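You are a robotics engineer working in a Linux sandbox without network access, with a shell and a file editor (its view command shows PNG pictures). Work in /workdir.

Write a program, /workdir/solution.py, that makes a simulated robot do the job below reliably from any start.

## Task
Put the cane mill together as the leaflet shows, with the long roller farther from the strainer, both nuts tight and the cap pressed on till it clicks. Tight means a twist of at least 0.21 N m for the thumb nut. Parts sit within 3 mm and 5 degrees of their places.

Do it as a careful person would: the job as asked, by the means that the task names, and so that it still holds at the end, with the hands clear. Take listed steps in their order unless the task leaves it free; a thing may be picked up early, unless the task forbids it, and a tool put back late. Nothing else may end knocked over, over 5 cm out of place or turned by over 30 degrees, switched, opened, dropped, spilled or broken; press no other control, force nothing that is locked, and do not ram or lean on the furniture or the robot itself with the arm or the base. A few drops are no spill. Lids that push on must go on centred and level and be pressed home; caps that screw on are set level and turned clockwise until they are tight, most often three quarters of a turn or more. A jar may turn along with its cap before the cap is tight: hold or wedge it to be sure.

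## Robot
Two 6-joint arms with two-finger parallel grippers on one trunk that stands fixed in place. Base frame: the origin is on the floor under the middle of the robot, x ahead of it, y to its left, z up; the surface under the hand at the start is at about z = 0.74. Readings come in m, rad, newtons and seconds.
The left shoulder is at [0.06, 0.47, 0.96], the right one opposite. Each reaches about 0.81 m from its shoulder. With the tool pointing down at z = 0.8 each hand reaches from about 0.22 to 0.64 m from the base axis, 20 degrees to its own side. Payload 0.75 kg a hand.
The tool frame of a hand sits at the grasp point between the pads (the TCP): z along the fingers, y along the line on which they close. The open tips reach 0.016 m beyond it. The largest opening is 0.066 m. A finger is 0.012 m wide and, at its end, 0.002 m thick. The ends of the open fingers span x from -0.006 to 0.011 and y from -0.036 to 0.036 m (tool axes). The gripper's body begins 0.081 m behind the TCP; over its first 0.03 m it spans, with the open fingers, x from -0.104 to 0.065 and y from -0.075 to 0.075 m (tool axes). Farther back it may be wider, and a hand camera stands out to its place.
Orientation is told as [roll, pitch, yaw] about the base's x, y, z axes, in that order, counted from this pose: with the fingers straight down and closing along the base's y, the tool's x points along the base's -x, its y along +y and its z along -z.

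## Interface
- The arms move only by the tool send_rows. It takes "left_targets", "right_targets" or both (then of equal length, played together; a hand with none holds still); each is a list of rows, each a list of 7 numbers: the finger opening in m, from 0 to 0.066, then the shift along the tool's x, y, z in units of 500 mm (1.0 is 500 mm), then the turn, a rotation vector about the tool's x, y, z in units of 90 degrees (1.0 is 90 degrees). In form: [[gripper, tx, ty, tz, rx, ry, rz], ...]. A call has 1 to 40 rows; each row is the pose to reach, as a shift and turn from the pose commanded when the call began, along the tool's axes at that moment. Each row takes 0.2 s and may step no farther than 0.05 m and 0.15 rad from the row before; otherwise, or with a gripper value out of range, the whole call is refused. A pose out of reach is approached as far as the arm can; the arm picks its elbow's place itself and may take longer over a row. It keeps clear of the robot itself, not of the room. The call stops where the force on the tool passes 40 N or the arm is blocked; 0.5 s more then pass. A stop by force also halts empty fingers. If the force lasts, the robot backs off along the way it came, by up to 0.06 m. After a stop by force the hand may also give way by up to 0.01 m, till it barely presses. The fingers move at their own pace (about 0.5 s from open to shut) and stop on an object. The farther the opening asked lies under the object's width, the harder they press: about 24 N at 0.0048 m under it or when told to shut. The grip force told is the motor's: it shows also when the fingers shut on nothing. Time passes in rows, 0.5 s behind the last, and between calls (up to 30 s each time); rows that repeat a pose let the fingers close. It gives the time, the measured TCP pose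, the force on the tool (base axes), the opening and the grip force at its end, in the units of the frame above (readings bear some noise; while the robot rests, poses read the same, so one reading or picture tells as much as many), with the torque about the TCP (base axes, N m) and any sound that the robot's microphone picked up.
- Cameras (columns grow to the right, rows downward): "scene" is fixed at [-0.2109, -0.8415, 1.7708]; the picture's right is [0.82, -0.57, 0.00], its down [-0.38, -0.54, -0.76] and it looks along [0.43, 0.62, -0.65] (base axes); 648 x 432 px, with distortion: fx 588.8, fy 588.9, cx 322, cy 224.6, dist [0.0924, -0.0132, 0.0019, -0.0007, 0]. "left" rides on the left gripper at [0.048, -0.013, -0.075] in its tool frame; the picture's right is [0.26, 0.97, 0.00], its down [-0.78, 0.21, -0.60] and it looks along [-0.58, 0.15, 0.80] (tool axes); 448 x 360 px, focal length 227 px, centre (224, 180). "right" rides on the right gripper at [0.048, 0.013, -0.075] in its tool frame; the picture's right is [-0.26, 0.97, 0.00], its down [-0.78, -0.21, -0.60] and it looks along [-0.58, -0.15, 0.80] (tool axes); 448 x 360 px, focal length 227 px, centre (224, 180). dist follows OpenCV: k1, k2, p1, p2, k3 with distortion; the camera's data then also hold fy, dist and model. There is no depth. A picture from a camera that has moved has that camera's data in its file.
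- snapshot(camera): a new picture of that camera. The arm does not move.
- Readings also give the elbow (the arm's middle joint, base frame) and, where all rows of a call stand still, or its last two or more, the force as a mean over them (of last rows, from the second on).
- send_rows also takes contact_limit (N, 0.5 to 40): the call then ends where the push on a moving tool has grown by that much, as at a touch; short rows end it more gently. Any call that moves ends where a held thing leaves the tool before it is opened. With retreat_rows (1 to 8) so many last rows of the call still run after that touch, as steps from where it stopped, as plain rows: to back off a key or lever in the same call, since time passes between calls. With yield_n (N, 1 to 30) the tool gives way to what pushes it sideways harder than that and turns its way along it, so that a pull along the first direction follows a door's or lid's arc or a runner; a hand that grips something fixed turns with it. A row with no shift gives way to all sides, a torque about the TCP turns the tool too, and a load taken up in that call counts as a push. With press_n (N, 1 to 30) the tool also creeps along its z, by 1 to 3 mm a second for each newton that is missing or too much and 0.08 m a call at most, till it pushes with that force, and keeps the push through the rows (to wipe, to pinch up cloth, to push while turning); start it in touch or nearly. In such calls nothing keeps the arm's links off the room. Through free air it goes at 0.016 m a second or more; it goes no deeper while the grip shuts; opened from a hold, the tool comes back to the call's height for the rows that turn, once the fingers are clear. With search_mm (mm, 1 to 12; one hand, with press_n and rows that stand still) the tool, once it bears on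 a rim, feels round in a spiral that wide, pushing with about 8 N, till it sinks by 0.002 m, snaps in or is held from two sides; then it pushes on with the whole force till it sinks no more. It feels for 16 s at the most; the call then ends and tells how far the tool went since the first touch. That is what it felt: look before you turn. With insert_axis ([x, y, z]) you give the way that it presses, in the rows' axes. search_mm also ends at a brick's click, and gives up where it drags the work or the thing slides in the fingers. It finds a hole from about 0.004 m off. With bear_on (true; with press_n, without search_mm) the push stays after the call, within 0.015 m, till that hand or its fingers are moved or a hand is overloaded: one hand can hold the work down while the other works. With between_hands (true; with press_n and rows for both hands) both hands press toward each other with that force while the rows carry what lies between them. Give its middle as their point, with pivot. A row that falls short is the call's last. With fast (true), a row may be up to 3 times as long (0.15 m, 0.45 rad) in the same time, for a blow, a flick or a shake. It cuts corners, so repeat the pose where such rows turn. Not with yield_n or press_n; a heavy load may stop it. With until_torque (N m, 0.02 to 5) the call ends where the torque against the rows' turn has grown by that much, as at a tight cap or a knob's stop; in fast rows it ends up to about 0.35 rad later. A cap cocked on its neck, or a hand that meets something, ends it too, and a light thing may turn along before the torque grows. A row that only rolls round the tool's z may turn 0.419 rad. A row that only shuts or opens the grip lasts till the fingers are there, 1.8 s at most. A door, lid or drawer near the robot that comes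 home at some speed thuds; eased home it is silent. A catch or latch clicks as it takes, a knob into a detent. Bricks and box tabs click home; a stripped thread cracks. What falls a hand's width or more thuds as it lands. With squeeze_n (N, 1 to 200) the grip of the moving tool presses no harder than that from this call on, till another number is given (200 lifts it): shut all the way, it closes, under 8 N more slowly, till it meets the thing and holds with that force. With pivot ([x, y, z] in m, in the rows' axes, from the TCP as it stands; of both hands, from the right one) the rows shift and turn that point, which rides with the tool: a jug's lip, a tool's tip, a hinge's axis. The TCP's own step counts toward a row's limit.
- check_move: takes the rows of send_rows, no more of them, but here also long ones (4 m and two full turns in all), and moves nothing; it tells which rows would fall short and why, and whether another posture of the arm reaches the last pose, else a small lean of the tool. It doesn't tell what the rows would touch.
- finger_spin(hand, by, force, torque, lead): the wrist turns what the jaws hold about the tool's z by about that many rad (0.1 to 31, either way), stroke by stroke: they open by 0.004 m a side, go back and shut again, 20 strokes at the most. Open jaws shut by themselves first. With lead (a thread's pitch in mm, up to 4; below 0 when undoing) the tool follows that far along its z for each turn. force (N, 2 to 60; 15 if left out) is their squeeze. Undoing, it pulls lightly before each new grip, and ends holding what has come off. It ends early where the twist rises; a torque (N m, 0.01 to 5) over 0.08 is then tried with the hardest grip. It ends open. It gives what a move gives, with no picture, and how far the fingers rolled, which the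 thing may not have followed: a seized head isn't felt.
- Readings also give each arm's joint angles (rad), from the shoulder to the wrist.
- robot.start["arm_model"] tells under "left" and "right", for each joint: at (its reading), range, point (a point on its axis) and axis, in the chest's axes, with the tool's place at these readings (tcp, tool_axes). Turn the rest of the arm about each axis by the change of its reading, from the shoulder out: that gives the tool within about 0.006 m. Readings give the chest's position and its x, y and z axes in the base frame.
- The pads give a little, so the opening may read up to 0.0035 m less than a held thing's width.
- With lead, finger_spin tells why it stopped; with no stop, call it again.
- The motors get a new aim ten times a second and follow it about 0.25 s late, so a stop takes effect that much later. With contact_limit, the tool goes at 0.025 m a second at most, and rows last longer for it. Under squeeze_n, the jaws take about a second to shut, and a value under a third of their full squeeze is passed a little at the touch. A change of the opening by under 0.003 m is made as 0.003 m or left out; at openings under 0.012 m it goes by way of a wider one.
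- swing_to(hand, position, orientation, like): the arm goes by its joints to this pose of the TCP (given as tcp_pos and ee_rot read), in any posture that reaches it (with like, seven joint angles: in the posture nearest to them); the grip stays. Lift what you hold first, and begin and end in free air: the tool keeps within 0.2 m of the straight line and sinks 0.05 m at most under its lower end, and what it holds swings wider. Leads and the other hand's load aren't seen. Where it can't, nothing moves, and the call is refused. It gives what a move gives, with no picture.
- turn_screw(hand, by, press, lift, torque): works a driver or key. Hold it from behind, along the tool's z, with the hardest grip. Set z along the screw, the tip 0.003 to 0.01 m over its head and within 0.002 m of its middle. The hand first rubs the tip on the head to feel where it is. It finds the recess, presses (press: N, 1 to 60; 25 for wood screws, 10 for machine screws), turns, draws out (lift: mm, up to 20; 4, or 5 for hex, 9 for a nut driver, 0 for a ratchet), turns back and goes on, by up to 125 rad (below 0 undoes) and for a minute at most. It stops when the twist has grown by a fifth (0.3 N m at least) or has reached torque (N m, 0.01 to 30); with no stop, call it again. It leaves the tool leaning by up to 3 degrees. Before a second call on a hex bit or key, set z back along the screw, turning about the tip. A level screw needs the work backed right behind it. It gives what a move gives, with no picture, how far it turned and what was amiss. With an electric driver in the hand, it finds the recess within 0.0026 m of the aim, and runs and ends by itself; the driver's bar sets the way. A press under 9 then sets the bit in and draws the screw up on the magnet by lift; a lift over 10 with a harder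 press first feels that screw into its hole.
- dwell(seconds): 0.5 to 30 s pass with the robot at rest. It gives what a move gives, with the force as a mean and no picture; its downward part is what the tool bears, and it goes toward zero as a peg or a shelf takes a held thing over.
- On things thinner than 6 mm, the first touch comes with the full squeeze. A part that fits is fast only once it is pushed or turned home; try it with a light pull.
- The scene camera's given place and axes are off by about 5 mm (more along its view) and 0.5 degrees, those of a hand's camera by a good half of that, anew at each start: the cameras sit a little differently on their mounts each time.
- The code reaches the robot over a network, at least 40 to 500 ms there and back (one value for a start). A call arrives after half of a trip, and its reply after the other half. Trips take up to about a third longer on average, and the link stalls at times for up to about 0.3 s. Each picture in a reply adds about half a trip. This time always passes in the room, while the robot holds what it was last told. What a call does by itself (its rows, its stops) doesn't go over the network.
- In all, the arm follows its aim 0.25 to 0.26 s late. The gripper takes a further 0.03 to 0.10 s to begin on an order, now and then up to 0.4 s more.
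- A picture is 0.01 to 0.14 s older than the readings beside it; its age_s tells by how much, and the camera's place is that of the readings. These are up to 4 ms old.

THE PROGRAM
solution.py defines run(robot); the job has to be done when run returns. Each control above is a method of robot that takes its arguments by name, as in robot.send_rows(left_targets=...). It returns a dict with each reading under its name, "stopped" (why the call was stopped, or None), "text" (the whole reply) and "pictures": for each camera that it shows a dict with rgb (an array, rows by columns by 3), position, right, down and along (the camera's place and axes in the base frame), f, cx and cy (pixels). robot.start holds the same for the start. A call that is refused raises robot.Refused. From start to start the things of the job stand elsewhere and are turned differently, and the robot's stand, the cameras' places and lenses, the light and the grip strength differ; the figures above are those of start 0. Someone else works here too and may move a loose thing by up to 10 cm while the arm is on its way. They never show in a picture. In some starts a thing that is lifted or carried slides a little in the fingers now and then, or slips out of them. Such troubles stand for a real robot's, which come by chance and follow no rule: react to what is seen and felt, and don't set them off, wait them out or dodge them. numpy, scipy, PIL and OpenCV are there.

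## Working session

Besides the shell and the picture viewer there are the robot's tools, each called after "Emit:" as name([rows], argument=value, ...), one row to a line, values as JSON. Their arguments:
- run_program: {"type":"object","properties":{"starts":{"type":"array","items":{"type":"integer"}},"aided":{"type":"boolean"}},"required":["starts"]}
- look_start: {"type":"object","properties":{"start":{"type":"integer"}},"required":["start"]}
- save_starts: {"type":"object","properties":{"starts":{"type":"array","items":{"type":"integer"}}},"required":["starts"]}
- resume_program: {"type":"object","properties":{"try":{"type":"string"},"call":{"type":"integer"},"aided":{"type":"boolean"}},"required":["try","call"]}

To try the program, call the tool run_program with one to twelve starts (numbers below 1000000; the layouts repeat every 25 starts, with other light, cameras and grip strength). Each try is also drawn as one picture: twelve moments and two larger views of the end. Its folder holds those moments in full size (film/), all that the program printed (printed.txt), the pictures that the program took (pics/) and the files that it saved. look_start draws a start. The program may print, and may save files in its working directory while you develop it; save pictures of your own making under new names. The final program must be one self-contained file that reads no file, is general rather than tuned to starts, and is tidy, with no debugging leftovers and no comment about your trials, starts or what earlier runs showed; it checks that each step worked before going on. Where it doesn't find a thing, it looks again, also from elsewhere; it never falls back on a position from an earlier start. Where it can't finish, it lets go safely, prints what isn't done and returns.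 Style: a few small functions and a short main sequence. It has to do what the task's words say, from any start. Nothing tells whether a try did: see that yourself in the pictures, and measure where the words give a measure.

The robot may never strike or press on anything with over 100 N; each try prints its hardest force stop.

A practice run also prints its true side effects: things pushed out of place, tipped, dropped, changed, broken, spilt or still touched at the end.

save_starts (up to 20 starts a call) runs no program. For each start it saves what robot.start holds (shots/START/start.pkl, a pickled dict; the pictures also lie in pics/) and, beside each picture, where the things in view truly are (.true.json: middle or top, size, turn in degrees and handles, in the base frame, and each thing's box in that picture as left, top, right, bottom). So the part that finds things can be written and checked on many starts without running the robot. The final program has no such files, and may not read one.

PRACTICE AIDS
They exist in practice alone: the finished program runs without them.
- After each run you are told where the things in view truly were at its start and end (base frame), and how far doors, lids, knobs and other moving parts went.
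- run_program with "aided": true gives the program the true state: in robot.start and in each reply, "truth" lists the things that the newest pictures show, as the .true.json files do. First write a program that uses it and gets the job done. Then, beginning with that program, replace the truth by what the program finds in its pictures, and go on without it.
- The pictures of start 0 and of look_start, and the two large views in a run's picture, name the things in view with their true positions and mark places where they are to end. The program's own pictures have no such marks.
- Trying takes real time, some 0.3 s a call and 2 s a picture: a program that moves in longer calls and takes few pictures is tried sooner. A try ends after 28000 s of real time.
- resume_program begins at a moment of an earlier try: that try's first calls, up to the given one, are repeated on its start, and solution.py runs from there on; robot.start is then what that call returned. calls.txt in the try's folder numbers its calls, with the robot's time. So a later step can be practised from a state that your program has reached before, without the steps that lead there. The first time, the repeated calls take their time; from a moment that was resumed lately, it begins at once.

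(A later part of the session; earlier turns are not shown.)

```bash
cd /workdir && ls -la src dev && wc -l src/* dev/*.py && ls runs | tail -30
```

```text
dev:
total 1212
drwxr-xr-x 2 agent agent   4096 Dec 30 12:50 .
drwxr-xr-x 9 agent agent   4096 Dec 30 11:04 ..
-rw-r--r-- 1 agent agent    814 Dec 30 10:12 an1.py
-rw-r--r-- 1 agent agent    653 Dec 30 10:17 an2.py
-rw-r--r-- 1 agent agent   1890 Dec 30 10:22 an3.py
-rw-r--r-- 1 agent agent    586 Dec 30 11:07 an4.py
-rw-r--r-- 1 agent agent   2016 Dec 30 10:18 ba.py
-rw-r--r-- 1 agent agent   3098 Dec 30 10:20 cal.py
-rw-r--r-- 1 agent agent   1046 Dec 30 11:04 cal0.py
-rw-r--r-- 1 agent agent    685 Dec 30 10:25 cal2.py
-rw-r--r-- 1 agent agent   2325 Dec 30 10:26 cal3.py
-rw-r--r-- 1 agent agent   1801 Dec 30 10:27 calib.pkl
-rw-r--r-- 1 agent agent  67594 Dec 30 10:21 camtrue.pkl
-rw-r--r-- 1 agent agent   1828 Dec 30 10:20 cbase.py
-rw-r--r-- 1 agent agent   1181 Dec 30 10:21 cbase2.py
-rw-r--r-- 1 agent agent   9853 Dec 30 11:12 cell0.py
-rw-r--r-- 1 agent agent  11980 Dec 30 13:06 cell1.py
-rw-r--r-- 1 agent agent   1478 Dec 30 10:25 cfing.py
-rw-r--r-- 1 agent agent   1144 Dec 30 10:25 cfing2.py
-rw-r--r-- 1 agent agent    687 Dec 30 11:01 cgrip.py
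-rw-r--r-- 1 agent agent   1471 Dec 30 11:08 cgrip2.py
-rw-r--r-- 1 agent agent   3500 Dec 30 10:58 cparts.py
-rw-r--r-- 1 agent agent   1006 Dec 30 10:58 cparts2.py
-rw-r--r-- 1 agent agent   1388 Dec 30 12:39 fine.py
-rw-r--r-- 1 agent agent   1264 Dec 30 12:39 fine2.py
-rw-r--r-- 1 agent agent    801 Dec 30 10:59 layouts.py
-rw-r--r-- 1 agent agent 968273 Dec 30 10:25 med.pkl
-rw-r--r-- 1 agent agent    856 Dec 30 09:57 mont.py
-rw-r--r-- 1 agent agent   1032 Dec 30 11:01 play.py
-rw-r--r-- 1 agent agent   1026 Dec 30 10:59 pp.pkl
-rw-r--r-- 1 agent agent   1026 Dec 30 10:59 pp_new.pkl
-rw-r--r-- 1 agent agent   2191 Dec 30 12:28 rec.py
-rw-r--r-- 1 agent agent     14 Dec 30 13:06 resume.txt
-rw-r--r-- 1 agent agent    216 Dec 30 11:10 src.py
-rw-r--r-- 1 agent agent   1300 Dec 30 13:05 stiff.py
-rw-r--r-- 1 agent agent   1361 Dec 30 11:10 tplan.py
-rw-r--r-- 1 agent agent   1448 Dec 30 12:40 world.py
-rw-r--r-- 1 agent agent    830 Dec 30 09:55 x2.py
-rw-r--r-- 1 agent agent   1864 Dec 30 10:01 x3.py
-rw-r--r-- 1 agent agent   1729 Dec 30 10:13 x4.py
-rw-r--r-- 1 agent agent   1955 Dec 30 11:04 x5.py
-rw-r--r-- 1 agent agent    911 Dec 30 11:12 x6.py
-rw-r--r-- 1 agent agent    882 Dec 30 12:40 x7.py
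-rw-r--r-- 1 agent agent   1090 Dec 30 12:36 x8.py
-rw-r--r-- 1 agent agent    291 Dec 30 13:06 x9.py
-rw-r--r-- 1 agent agent   4544 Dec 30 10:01 xlib.py

src:
total 64
drwxr-xr-x 2 agent agent 4096 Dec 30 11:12 .
drwxr-xr-x 9 agent agent 4096 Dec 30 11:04 ..
-rw-r--r-- 1 agent agent 2134 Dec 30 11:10 a_geom.py
-rw-r--r-- 1 agent agent 3490 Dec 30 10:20 b_shape.py
-rw-r--r-- 1 agent agent 2746 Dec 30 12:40 c_parts.py
-rw-r--r-- 1 agent agent 7276 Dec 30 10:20 d_fit.py
-rw-r--r-- 1 agent agent 4871 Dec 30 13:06 e_kin.py
-rw-r--r-- 1 agent agent 4443 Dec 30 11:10 e_room.py
-rw-r--r-- 1 agent agent 6825 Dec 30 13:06 f_arm.py
-rw-r--r-- 1 agent agent 4402 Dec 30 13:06 g_plan.py
-rw-r--r-- 1 agent agent 2274 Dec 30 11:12 h_calib.py
    89 src/a_geom.py
    94 src/b_shape.py
    52 src/c_parts.py
   132 src/d_fit.py
    98 src/e_kin.py
    89 src/e_room.py
   132 src/f_arm.py
    90 src/g_plan.py
    44 src/h_calib.py
    18 dev/an1.py
    15 dev/an2.py
    29 dev/an3.py
    10 dev/an4.py
    21 dev/ba.py
    48 dev/cal.py
     1 dev/cal0.py
    13 dev/cal2.py
    35 dev/cal3.py
    28 dev/cbase.py
    17 dev/cbase2.py
   132 dev/cell0.py
   154 dev/cell1.py
    27 dev/cfing.py
    21 dev/cfing2.py
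    18 dev/cgrip.py
    23 dev/cgrip2.py
    46 dev/cparts.py
    16 dev/cparts2.py
    20 dev/fine.py
    22 dev/fine2.py
    16 dev/layouts.py
    18 dev/mont.py
    22 dev/play.py
    42 dev/rec.py
     4 dev/src.py
    17 dev/stiff.py
    19 dev/tplan.py
    17 dev/world.py
    18 dev/x2.py
    36 dev/x3.py
    36 dev/x4.py
    35 dev/x5.py
    14 dev/x6.py
    14 dev/x7.py
    15 dev/x8.py
     4 dev/x9.py
    83 dev/xlib.py
  1944 total
003_start0
004_start0
005_start0
006_start0
006_start1
006_start8
007_start0
008_start0
009_start0
010_start0
010_start1
011_start0
012_start0
013_start0
```

```bash
cd /workdir && cat build.py && cat src/a_geom.py src/b_shape.py src/c_parts.py
```

```text
import sys,glob
parts=[open(f).read() for f in sorted(glob.glob('/workdir/src/*.py'))]
for n in sys.argv[1:]: parts.append('\n\n'+open(f'/workdir/dev/{n}.py').read())
open('/workdir/solution.py','w').write(''.join(parts))
compile(''.join(parts),'solution.py','exec')
import functools

import cv2
import numpy as np
from scipy.spatial.transform import Rotation


class Setback(Exception):
    """A step did not go as meant."""


# ---------------------------------------------------------------- poses
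# Poses are 4 x 4 matrices; lengths are in metres unless a name or a comment says mm.

MM = 1e-3
TABLE_Z = 0.74
UP = np.array([0.0, 0.0, 1.0])
FINGERS_DOWN = np.diag([-1.0, 1.0, -1.0])


def rot(vector):
    return cv2.Rodrigues(np.asarray(vector, float))[0]


def about(axis, angles):
    """Rotations about the x, y or z axis."""
    R = np.tile(np.eye(3), np.shape(angles) + (1, 1))
    i, j = (axis + 1) % 3, (axis + 2) % 3
    R[..., i, i] = R[..., j, j] = np.cos(angles)
    R[..., j, i], R[..., i, j] = np.sin(angles), -np.sin(angles)
    return R


def rotvec(matrix):
    return Rotation.from_matrix(matrix[:3, :3]).as_rotvec()


def pose(position=(0, 0, 0), rotation=None, yaw=0.0):
    T = np.eye(4)
    T[:3, :3] = rot(UP * yaw) if rotation is None else rotation
    T[:3, 3] = position
    return T


def inverse(T):
    return pose(-T[:3, :3].T @ T[:3, 3], T[:3, :3].T)


def apply(T, points):
    return np.asarray(points, float) @ T[:3, :3].T + T[:3, 3]


def moved(T, shift=(0, 0, 0), turn=(0, 0, 0)):
    """T shifted, and turned about its own origin, along the world's axes."""
    return pose(T[:3, 3] + shift, rot(turn) @ T[:3, :3])


def difference(A, B):
    """The shift and turn that bring pose B to pose A."""
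    return np.r_[A[:3, 3] - B[:3, 3], rotvec(A[:3, :3] @ B[:3, :3].T)]


def raised(T, height):
    T = T.copy()
    T[..., 2, 3] += height
    return T


def aimed(heading, tilt):
    """The tool's axes when it leans by tilt toward the heading and its fingers close level."""
    return about(2, heading) @ about(1, -tilt) @ FINGERS_DOWN


def unit(v):
    return v / np.maximum(np.linalg.norm(v, axis=-1, keepdims=True), 1e-12)


def wrap(angle, period=2 * np.pi):
    return (angle + period / 2) % period - period / 2


def yaw_of(T):
    return np.arctan2(T[1, 0] - T[0, 1], T[0, 0] + T[1, 1])


def tilt_of(T):
    return np.arccos(np.clip(T[2, 2], -1, 1))


# ---------------------------------------------------------------- shapes

class Shape:
    """Edges, each with the normals of the two faces that meet there, and convex solids."""
    PLANES = 14

    def __init__(self, edges=None, solids=None):
        self.edges = np.zeros((0, 4, 3)) if edges is None else edges
        self.solids = np.zeros((0, self.PLANES, 4)) if solids is None else solids

    def __add__(self, other):
        return Shape(np.r_[self.edges, other.edges], np.r_[self.solids, other.solids])

    def at(self, T):
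        edges = self.edges @ T[:3, :3].T
        edges[:, :2] += T[:3, 3]
        return Shape(edges, self.solids @ inverse(T))

    def shifted(self, x=0, y=0, z=0):
        return self.at(pose(np.array([x, y, z]) * MM))

    def blind(self):
        """The same solids without edges: they hide things but are not looked for."""
        return Shape(solids=self.solids)


def polygon(n, phase=0.0):
    angles = phase + 2 * np.pi * np.arange(n) / n
    return np.c_[np.cos(angles), np.sin(angles)]


def rectangle(x0, x1, y0, y1):
    return np.array([[x0, y0], [x1, y0], [x1, y1], [x0, y1]], float)


def faces(outline, levels):
    rings = np.array([np.c_[outline * scale, np.full(len(outline), z)] for scale, z in levels]) * MM
    along = np.roll(rings, -1, 1) - rings
    return rings, unit(np.cross(along[:-1] + along[1:], rings[1:] - rings[:-1]))


def loft(outline, levels, solid=True):
    """An outline (mm) drawn at each (scale, height), from the bottom up."""
    rings, sides = faces(outline, levels)
    lid = np.tile(UP, (1, len(outline), 1))
    normals = np.r_[-lid, sides, lid]
    around = np.stack([rings, np.roll(rings, -1, 1), normals[:-1], normals[1:]], 2)
    upward = np.stack([rings[:-1], rings[1:], np.roll(sides, 1, 1), sides], 2)
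    shape = Shape(np.r_[around.reshape(-1, 4, 3), upward.reshape(-1, 4, 3)])
    if solid:
        rings, sides = faces(outline[::max(1, len(outline) // 12)], levels)
        for low, high, side in zip(rings[:-1], rings[1:], sides):
            if high[0, 2] > low[0, 2]:
                planes = np.r_[np.c_[side, -np.sum(side * low, 1)], [[0, 0, -1, low[0, 2]], [0, 0, 1, -high[0, 2]]]]
                shape += Shape(solids=np.resize(planes, (1, Shape.PLANES, 4)))
    return shape


def turned(*levels):
    """A body of revolution from (radius, height) pairs."""
    return loft(polygon(36), levels)


def block(x0, x1, y0, y1, z0, z1):
    return loft(rectangle(x0, x1, y0, y1), [(1, z0), (1, z1)])


def mouth(outline, z):
    """The rim of a hole in a face that looks up."""
    ring = np.c_[outline, np.full(len(outline), z)] * MM
    up = np.tile(UP, (len(ring), 1))
    return Shape(np.stack([ring, np.roll(ring, -1, 0), up, -up], 1))


def bore(radius, z):
    return mouth(polygon(24) * radius, z)


def hidden(solids, eye, points, margin=0.0007):
    """Whether a solid stands between the eye and each point."""
    covered = np.zeros(len(points), bool)
    rays = (points - eye).astype(np.float32)
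    end = 1 - margin / np.linalg.norm(rays, axis=1)
    for planes in solids.astype(np.float32):
        gap = (planes[:, :3] @ eye.astype(np.float32) + planes[:, 3] + 0.0002)[:, None]
        rate = planes[:, :3] @ rays.T
        with np.errstate(divide="ignore", invalid="ignore"):
            t = -gap / rate
        enter = np.where(rate < 0, t, 0).max(0)
        leave = np.minimum(np.where(rate >= 0, t, 1).min(0), end)
        covered |= enter < leave
    return covered


# ---------------------------------------------------------------- the mill and its parts (mm)

def square(half):
    return rectangle(-half, half, -half, half)


def star(n, radii, phases):
    angles = (np.arange(n)[:, None] + phases) * 2 * np.pi / n
    return np.c_[(radii * np.cos(angles)).ravel(), (radii * np.sin(angles)).ravel()]


def pair(shape, y):
    return shape.shifted(y=y) + shape.shifted(y=-y)


def toward_robot(shape, y, z):
    return shape.at(pose([0, y * MM, z * MM], rot([0, -np.pi / 2, 0])))


def roller_shape(square_end):
    return (turned((7, 0), (7, 17), (23, 17), (23, 79), (7.3, 79), (7.3, 105.5))
            + loft(square(5.3), [(1, 105.5), (1, square_end)]))


SEAT_Y, POST_Y = 27.1, 92.4
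BASE = (block(-75, 58, -114.8, 114.8, 4.7, 38.8) + block(-75, 58, -114.8, 114.8, 38.8, 44).blind()
        + loft(rectangle(-75, 58, -114.8, 114.8), [(1, 38.8), (1, 49.4)], solid=False)
        + (block(-75, -73, -114.8, 114.8, 44, 49.4) + block(56, 58, -114.8, 114.8, 44, 49.4)
           + pair(block(-75, 58, -1, 1, 44, 49.4), 113.8)).blind()
        + bore(16.9, 44).shifted(-46.5, -72.4) + toward_robot(turned((4.8, 75), (4.8, 97)), -72.4, 30)
        + pair(turned((19.1, 44), (19.1, 58.5)) + bore(13.4, 58.5), SEAT_Y)
        + pair(turned((2.8, 44), (2.8, 57), (1.4, 59)).shifted(-51.1), SEAT_Y)
        + pair(turned((8.9, 44), (8.9, 137.1), (3.8, 137.1), (3.8, 160.5), (2.8, 161.5)), POST_Y))
SHAPES = {
    "bush": turned((10.3, 0), (12, 2), (12, 11.3), (15.8, 11.3), (15.8, 18), (15.5, 18.7), (14.8, 19)) + bore(8.7, 19),
    "strainer": (turned((13.3, 0), (16, 12), (20.4, 12), (20.4, 14.6)) + bore(14.7, 14.6)
                 + turned((6, 26.2), (6, 39), (5, 40))),
    "long roller": roller_shape(143.6) + turned((2.4, 143.6), (2.4, 155)),
    "short roller": roller_shape(127.5),
    "guide": (block(-12.9, 16.9, -37, 37, 0, 2.5) + block(13.2, 16.9, -25.9, 25.9, 2.5, 80) + pair(bore(3.5, 2.5), SEAT_Y)
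              + toward_robot(turned((16.6, -13.2), (20.3, 2.8)), 0, 54.6)),
    "bridge": block(-24, 24, -110, 110, 0, 10) + pair(bore(11.8, 10), SEAT_Y) + pair(bore(4.2, 10), POST_Y),
    "nut": (loft(star(10, [14.5, 15.2], [0, 0.5]), [(1, 5.5), (1, 16)], solid=False)
            + turned((14.5, 0), (14.5, 16)).blind() + bore(4.3, 16)),
    "gear": (loft(star(12, [21.3, 30.2, 30.2, 21.3], [-0.32, -0.094, 0.094, 0.32]), [(1, 0), (1, 9.5)], solid=False)
             + turned((22, 0), (22, 9.5)).blind() + turned((13, 9.5), (13, 22)) + mouth(square(5.7), 22)),
    "crank": (turned((13.3, 0), (13.3, 15.6)) + mouth(square(5.7), 15.6) + block(12, 114.5, -8.4, 8.4, 0, 7)
              + turned((8.7, 7), (10.7, 11), (10.7, 50.5), (7, 58)).shifted(108.3)),
    "cap": turned((12, 0), (12, 16.5)),
}
```

```bash
cd /workdir && cat src/d_fit.py src/e_kin.py src/e_room.py
```

```text
# ---------------------------------------------------------------- fitting shapes to pictures

class View:
    """A picture, the pose of its camera and what is known to block its sight."""

    def __init__(self, picture, camera, mask=None):
        self.rgb, self.camera = picture["rgb"], camera
        self.focal = np.array([picture["f"], picture.get("fy", picture["f"])])
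        self.centre = np.array([picture["cx"], picture["cy"]]) - 0.5
        if "dist" in picture:
            K = np.array([[self.focal[0], 0, self.centre[0]], [0, self.focal[1], self.centre[1]], [0, 0, 1]])
            self.rgb = cv2.undistort(self.rgb, K, np.asarray(picture["dist"], float))
        self.mask = np.zeros(self.rgb.shape[:2], bool) if mask is None else mask
        smooth = cv2.GaussianBlur(self.rgb.astype(np.float32), (0, 0), 0.7)
        colour = smooth @ np.array([[0.33, 0.8, 0.4], [0.34, -0.8, 0.4], [0.33, 0, -0.8]], np.float32)
        gain = 1 / (25 + 0.5 * cv2.GaussianBlur(colour[..., 0], (0, 0), 6))[..., None]
        self.slopes = [cv2.Sobel(colour, -1, dx, 1 - dx, scale=1 / 8) * gain for dx in (1, 0)]

    @property
    def eye(self):
        return self.camera[:3, 3]

    def project(self, points):
        local = (points - self.eye) @ self.camera[:3, :3]
        depth = np.maximum(local[..., 2:], 1e-3)
        return local[..., :2] / depth * self.focal + self.centre

    def cast(self, pixels, height):
        """Where the rays through these pixels meet a level plane."""
        flat = (np.asarray(pixels, float) - self.centre) / self.focal
        rays = np.concatenate([flat, np.ones_like(flat[..., :1])], -1) @ self.camera[:3, :3].T
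        return self.eye + rays * ((height - self.eye[2]) / np.minimum(rays[..., 2:], -1e-3))

    def shows(self, pixels, border=2):
        size = np.array(self.mask.shape[::-1])
        index = np.clip(np.rint(pixels), 0, size - 1).astype(int)
        return np.all((pixels >= border) & (pixels < size - 1 - border), -1) & ~self.mask[index[..., 1], index[..., 0]]

    def contrast(self, pixels, normals):
        """The strength of an edge across the normals, at rows of pixels."""
        pixels = pixels.astype(np.float32)
        dx, dy = (cv2.remap(s, pixels[..., 0], pixels[..., 1], cv2.INTER_LINEAR) for s in self.slopes)
        across = np.linalg.norm(dx * normals[:, None, :1] + dy * normals[:, None, 1:], axis=-1)
        along = np.linalg.norm(dy * normals[:, None, :1] - dx * normals[:, None, 1:], axis=-1)
        return np.maximum(across - 0.6 * along, 0)


def outline(shape, view, others=None, spacing=3.0):
    """Points on the edges that the camera can see, their normals in the picture and their edges' numbers."""
    a, b, first, second = shape.edges.transpose(1, 0, 2)
    sight = view.eye - (a + b) / 2
    front = [np.sum(n * sight, 1) > 0 for n in (first, second)]
    sharp = np.sum(first * second, 1) < 0.75
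    ahead = np.maximum((a - view.eye) @ view.camera[:3, 2], (b - view.eye) @ view.camera[:3, 2]) > 0.03
    drawn = np.flatnonzero(ahead & ((front[0] != front[1]) | (sharp & front[0])))
    lengths = np.minimum(np.linalg.norm(view.project(b[drawn]) - view.project(a[drawn]), axis=1), 600)
    ends = np.cumsum(lengths)
    marks = np.arange(spacing / 2, ends[-1] if len(ends) else 0, spacing)
    which = np.searchsorted(ends, marks)
    edge = drawn[which]
    points = b[edge] + (a[edge] - b[edge]) * ((ends[which] - marks) / lengths[which])[:, None]
    keep = view.shows(view.project(points)) & ((points - view.eye) @ view.camera[:3, 2] > 0.03)
    points, edge = points[keep], edge[keep]
    keep = ~hidden(shape.solids if others is None else np.r_[shape.solids, others.solids], view.eye, points)
    points, edge = points[keep], edge[keep]
    step = unit(view.project(points + 1e-4 * unit(b[edge] - a[edge])) - view.project(points))
    return points, step[:, ::-1] * [1, -1], edge


def edge_peaks(view, pixels, normals, reach):
    """The places and strengths of the edges along each normal."""
    steps = np.arange(-reach - 1, reach + 1.1, 0.5)
    rows = pixels[:, None] + normals[:, None] * steps[:, None]
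    strength = view.contrast(rows, normals)
    left, mid, right = strength[:, :-2], strength[:, 1:-1], strength[:, 2:]
    peak = (mid > left) & (mid >= right) & (mid > 0.012) & view.shows(rows[:, 1:-1], 1)
    places = steps[1:-1] + 0.25 * (left - right) / np.minimum(left - 2 * mid + right, -1e-9)
    return np.where(peak, places, 0), np.where(peak, mid / (mid + 0.04), 0)


def best_shift(view, pixels, normals, reach):
    """The shift in the picture that lays an outline best on its edges."""
    pick = slice(None, None, max(1, len(pixels) // 160))
    steps = np.arange(-reach, reach + 0.1, 1.5)
    shifts = np.stack(np.meshgrid(steps, steps), -1).reshape(-1, 2)
    strength = view.contrast(pixels[pick, None] + shifts, normals[pick])
    score = np.mean(strength / (strength + 0.05), 0)
    return shifts[np.argmax(score * (1 - 0.1 * np.sum(shifts ** 2, 1) / reach ** 2))]


def pixel_jacobian(view, points, origin):
    """How the points' pixels move with a shift and a turn about the origin."""
    local = (points - view.eye) @ view.camera[:3, :3]
    axes = view.camera[:3, :3].T
    shift = (axes[:2] - (local[:, :2] / local[:, 2:])[..., None] * axes[2]) * (view.focal / local[:, 2:])[..., None]
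    return np.concatenate([shift, np.cross((points - origin)[:, None], shift)], -1)


def fit(shape, guess, views, doubt, others=None, search=0, reaches=(5, 3, 2)):
    """The pose near the guess at which a shape's edges lie on those in the views.

    doubt holds the guess's standard errors (shift, turn), or their covariance. Also gives the
    share of the outline that was found and the number of outline points in sight.
    """
    doubt = np.asarray(doubt, float)
    prior = np.linalg.inv(doubt if doubt.ndim == 2 else np.diag(doubt ** 2))
    T, found, count = guess, 0.0, 0
    for reach in reaches:
        rows = []
        for view in views:
            points, normals, _ = outline(shape.at(T), view, others)
            if len(points) >= 8:
                pixels = view.project(points)
                shift = best_shift(view, pixels, normals, search) if search else np.zeros(2)
                places, weights = edge_peaks(view, pixels + shift, normals, reach)
                J = np.einsum("ni,nij->nj", normals, pixel_jacobian(view, points, T[:3, 3]))
                rows.append((J, places + (normals @ shift)[:, None], weights, normals @ shift))
        if not rows:
            return T, 0.0, 0
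        J, places, weights, expected = (np.concatenate(column) for column in zip(*rows))
        index, offset = np.arange(len(J)), difference(guess, T)
        for width in np.geomspace(0.7 * reach, max(0.2 * reach, 0.7), 6):
            likely = weights * np.exp(-0.5 * ((places - expected[:, None]) / width) ** 2)
            best = likely.argmax(1)
            weighted = J.T * likely[index, best] * 0.5
            step = np.linalg.solve(weighted @ J + prior, weighted @ places[index, best] + prior @ offset)
            expected = J @ step
        T, search = moved(T, step[:3], step[3:]), 0
        found, count = np.mean(np.max(weights * (np.abs(places - expected[:, None]) < 1.0), 1)), len(J)
    return T, found, count


# ---------------------------------------------------------------- an arm's geometry

JOINTS = [0, 1, 3, 4, 5, 6]
JOINT_AXES = np.array([UP, [0, 1, 0], [0, 1, 0], UP, [0, 1, 0], UP])


def camera_pose(picture):
    axes = np.array([picture["right"], picture["down"], picture["along"]]).T
    return pose(picture["position"], Rotation.from_matrix(axes).as_matrix())


def tool_pose(reply, side):
    return pose(reply[side + "_tcp_pos"], Rotation.from_euler("xyz", reply[side + "_ee_rot"]).as_matrix() @ FINGERS_DOWN)


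class Linkage:
    """An arm's links, with the errors of its joint readings and of its camera's mount.

    Angles are counted from the arm standing straight up, the same way round for both arms.
    """

    def __init__(self, start, side):
        model = start["arm_model"][side]
        self.side = side
        axes, points = unit(np.array(model["axis"])[JOINTS]), np.array(model["point"])[JOINTS]
        T, upright, directions = np.eye(4), [], []
        for axis, point, angle in zip(axes, points, np.array(model["at"])[JOINTS]):
            upright.append(apply(T, point))
            directions.append(T[:3, :3] @ axis)
            T = T @ pose(point, rot(-angle * axis)) @ pose(-point)
        self.signs = np.sign(np.sum(directions * JOINT_AXES, 1))
        self.limits = np.sort(np.array(model["range"])[JOINTS] * self.signs[:, None], 1)
        self.shoulder = upright[1] + start["chest position"]
        self.upper = (upright[2] - upright[1]) * [1, 0, 1]
        self.fore = upright[4][2] - upright[2][2]
        self.hand = apply(T, model["tcp"])[2] - upright[4][2]
        self.given_mount = inverse(tool_pose(start, side)) @ camera_pose(start["pictures"][side])
        self.mount = self.given_mount
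        self.errors = np.zeros(10)

    def angles(self, reply):
        return self.sharpened(np.array(reply[self.side + "_joint angles"])[JOINTS] * self.signs, tool_pose(reply, self.side))

    def sharpened(self, q, told):
        """The joint readings as a told tool pose implies them; it bears less noise than they do."""
        implied = self.backward(told)
        return implied if np.abs(implied - q).max() < 0.05 else q

    def frames(self, q):
        T, out = np.eye(4), []
        for link, axis, angle in zip((self.shoulder, 0 * UP, self.upper, self.fore * UP, 0 * UP, 0 * UP), JOINT_AXES, q):
            T = T @ pose(link, rot(axis * angle))
            out.append(T)
        return out + [T @ pose(self.hand * UP)]

    def forward(self, q):
        return self.frames(q)[-1]

    def backward(self, T):
        """The angles, elbow up and wrist bent down, for one tool pose or many; NaN out of reach."""
        x, y, z = np.moveaxis(T[..., :3, 3] - self.hand * T[..., :3, 2] - self.shoulder, -1, 0)
        span, upper = np.sqrt(x * x + y * y + z * z), np.linalg.norm(self.upper)
        cosine = (span ** 2 - upper ** 2 - self.fore ** 2) / (2 * upper * self.fore)
        bend, offset = np.arccos(np.where(abs(cosine) < 1, cosine, np.nan)), np.arctan2(self.upper[0], self.upper[2])
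        waist = np.arctan2(y, x)
        lift = np.arccos(z / span) - np.arctan2(self.fore * np.sin(bend), upper + self.fore * np.cos(bend))
        R = np.swapaxes(about(2, waist) @ about(1, lift + bend), -1, -2) @ T[..., :3, :3]
        return np.stack([waist, lift - offset, bend + offset, np.arctan2(R[..., 1, 2], R[..., 0, 2]),
                         np.arccos(np.clip(R[..., 2, 2], -1, 1)), np.arctan2(R[..., 2, 1], -R[..., 2, 0])], -1)

    def ease(self, q):
        """How far a posture is from the joints' ends and from a straight elbow or wrist: 1 is far, 0 is there."""
        ends = np.minimum(q - self.limits[:, 0], self.limits[:, 1] - q).min(-1)
        return np.nan_to_num(np.minimum.reduce([(ends - 0.1) / 0.2, (q[..., 2] - 0.36) / 0.5, (q[..., 4] - 0.12) / 0.35]), nan=-1)

    def jacobian(self, q, point=(0, 0, 0)):
        """The shift of a point that rides with the tool, and the tool's turn, for a turn of each joint."""
        frames = np.array(self.frames(q))
        axes = np.einsum("nij,nj->ni", frames[:6, :3, :3], JOINT_AXES)
        return np.c_[np.cross(axes, apply(frames[-1], point) - frames[:6, :3, 3]), axes].T

    def loads(self, q):
        """The lever (m) of the hand's weight about each joint."""
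        return -self.jacobian(q, (0, 0, -0.1))[2]

    def misreading(self, q, errors=None):
        errors = self.errors if errors is None else errors
        return errors[:6] + np.r_[0, errors[6:], 0] * self.loads(q)

    def true_pose(self, q, errors=None):
        return self.forward(q + self.misreading(q, errors))

    def readings_for(self, T):
        """What the joints read when the tool is truly at T."""
        q = self.backward(T)
        if np.isnan(q).any():
            raise Setback("a pose is out of reach")
        return q - self.misreading(q - self.errors[:6])


# ---------------------------------------------------------------- the gripper and the room around it (mm)

FINGER = np.array([[16, -1.2, 8.8, 0, 1.4], [0, -7.5, 12.2, 1, 8.5], [-20, -15, 16.5, 3, 18],
                   [-32, -20, 20, 4.5, 23], [-44, -25, 29, 6, 28], [-70, -22, 22, 6, 28]])


def box_points(low, high, spacing, radius):
    axes = [np.linspace(a, b, int(np.ceil((b - a) / spacing)) + 1) for a, b in zip(low, high)]
    points = np.stack(np.meshgrid(*axes), -1).reshape(-1, 3)
    points = points[np.any((points == low) | (points == high), 1)]
    return np.c_[points, np.full(len(points), radius)]


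def finger_balls(z, spacing, radius):
    _, x0, x1, y0, y1 = (np.interp(-z, -FINGER[:, 0], column) for column in FINGER.T)
    balls = box_points([x0, y0, z], [x1, y1, z], spacing, radius)
    return balls[(balls[:, 0] == x0) | (balls[:, 0] == x1) | (balls[:, 1] == y0) | (balls[:, 1] == y1)]


FINGER_BALLS = np.concatenate([finger_balls(z, 6, 0) for z in (11, 5, -1, -8)]
                              + [finger_balls(z, 10, 1.5) for z in (-16, -24, -32, -40, -48, -58)]) * MM
BODY_BALLS = np.concatenate([
    box_points([-15, -70, -94], [17, 70, -76], 14, 9), box_points([-98, -13, -120], [-30, 13, -95], 14, 13),
    box_points([30, -3, -80], [40, 3, -78], 10, 6), box_points([49, -14, -82], [57, 14, -77], 9, 11),
    [[0, 0, z, 38] for z in range(-110, -211, -20)]]) * MM


def gripper_balls(opening):
    """Balls (x, y, z, radius) that cover the gripper but for the very tips."""
    finger = FINGER_BALLS + [0, opening / 2, 0, 0]
    return np.r_[finger, finger * [1, -1, 1, 1], BODY_BALLS]


def finger_mask(view, opening):
    mask = np.zeros(view.mask.shape, np.uint8)
    corners = FINGER[:, [[1, 3, 0], [1, 4, 0], [2, 3, 0], [2, 4, 0]]] * MM + [0, opening / 2, 0]
    for side in (1, -1):
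        pixels = np.rint(view.project(corners * [1, side, 1])).astype(np.int32)
        for low, high in zip(pixels, pixels[1:]):
            cv2.fillConvexPoly(mask, cv2.convexHull(np.r_[low, high]), 1)
    return cv2.dilate(mask, np.ones((5, 5), np.uint8)) > 0


def edge_points(shape, count=1):
    a, b = shape.edges[:, :1], shape.edges[:, 1:2]
    return (a + (b - a) * (np.arange(count) / count)[:, None]).reshape(-1, 3)


class Terrain:
    """The heights of what stands on the table. A way that is free at its foot is free all the way up."""
    CELL, CORNER, SIZE = 0.0015, np.array([0.0, -0.8]), np.array([660, 1066])
    RINGS = np.array([0, 1, 2, 3, 4, 6, 8, 11, 15, 20, 26, 33, 42])

    def __init__(self, shapes):
        heights = np.full(self.SIZE, TABLE_Z, np.float32)
        for shape in shapes:
            self.stamp(heights, shape)
        layers = []
        for ring in range(self.RINGS[-1] + 1):
            if ring in self.RINGS:
                layers.append(heights)
            heights = cv2.dilate(heights, cv2.getStructuringElement(cv2.MORPH_RECT if ring % 2 else cv2.MORPH_CROSS, (3, 3)))
        self.layers = np.stack(layers, -1)

    def cells(self, points):
        return np.clip(np.rint((points[..., :2] - self.CORNER) / self.CELL), 0, self.SIZE - 1).astype(int)

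    def stamp(self, heights, shape):
        points = edge_points(shape, 6)
        cells = self.cells(points)
        np.maximum.at(heights, tuple(cells.T), points[:, 2])
        (i0, j0), (i1, j1) = cells.min(0), cells.max(0) + 1
        grid = np.stack(np.mgrid[i0:i1, j0:j1], -1) * self.CELL + self.CORNER
        for planes in shape.solids:
            slope = np.where(abs(planes[:, 2]) < 1e-6, 1e-6, planes[:, 2])
            levels = (self.CELL / 2 - grid @ planes[:, :2].T - planes[:, 3]) / slope
            top, bottom = levels[..., slope > 0].min(-1), levels[..., slope < 0].max(-1)
            heights[i0:i1, j0:j1] = np.maximum(heights[i0:i1, j0:j1], np.where(top > bottom, top - self.CELL / 2, 0))

    def clearance(self, tools, balls):
        """The least gap (m) between the terrain and the balls, for each tool pose."""
        points = np.einsum("nij,bj->nbi", tools[:, :3, :3], balls[:, :3], optimize=True) + tools[:, None, :3, 3]
        cells = self.cells(points)
        above = points[..., 2:].astype(np.float32) - self.layers[cells[..., 0], cells[..., 1]]
        beside = (np.r_[0, self.RINGS[:-1] + 0.5] * self.CELL).astype(np.float32)
        gaps = np.sqrt((np.maximum(above, 0) ** 2 + beside ** 2).min(-1)) + np.minimum(above[..., 0], 0)
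        return (gaps - balls[:, 3]).min(-1)
```

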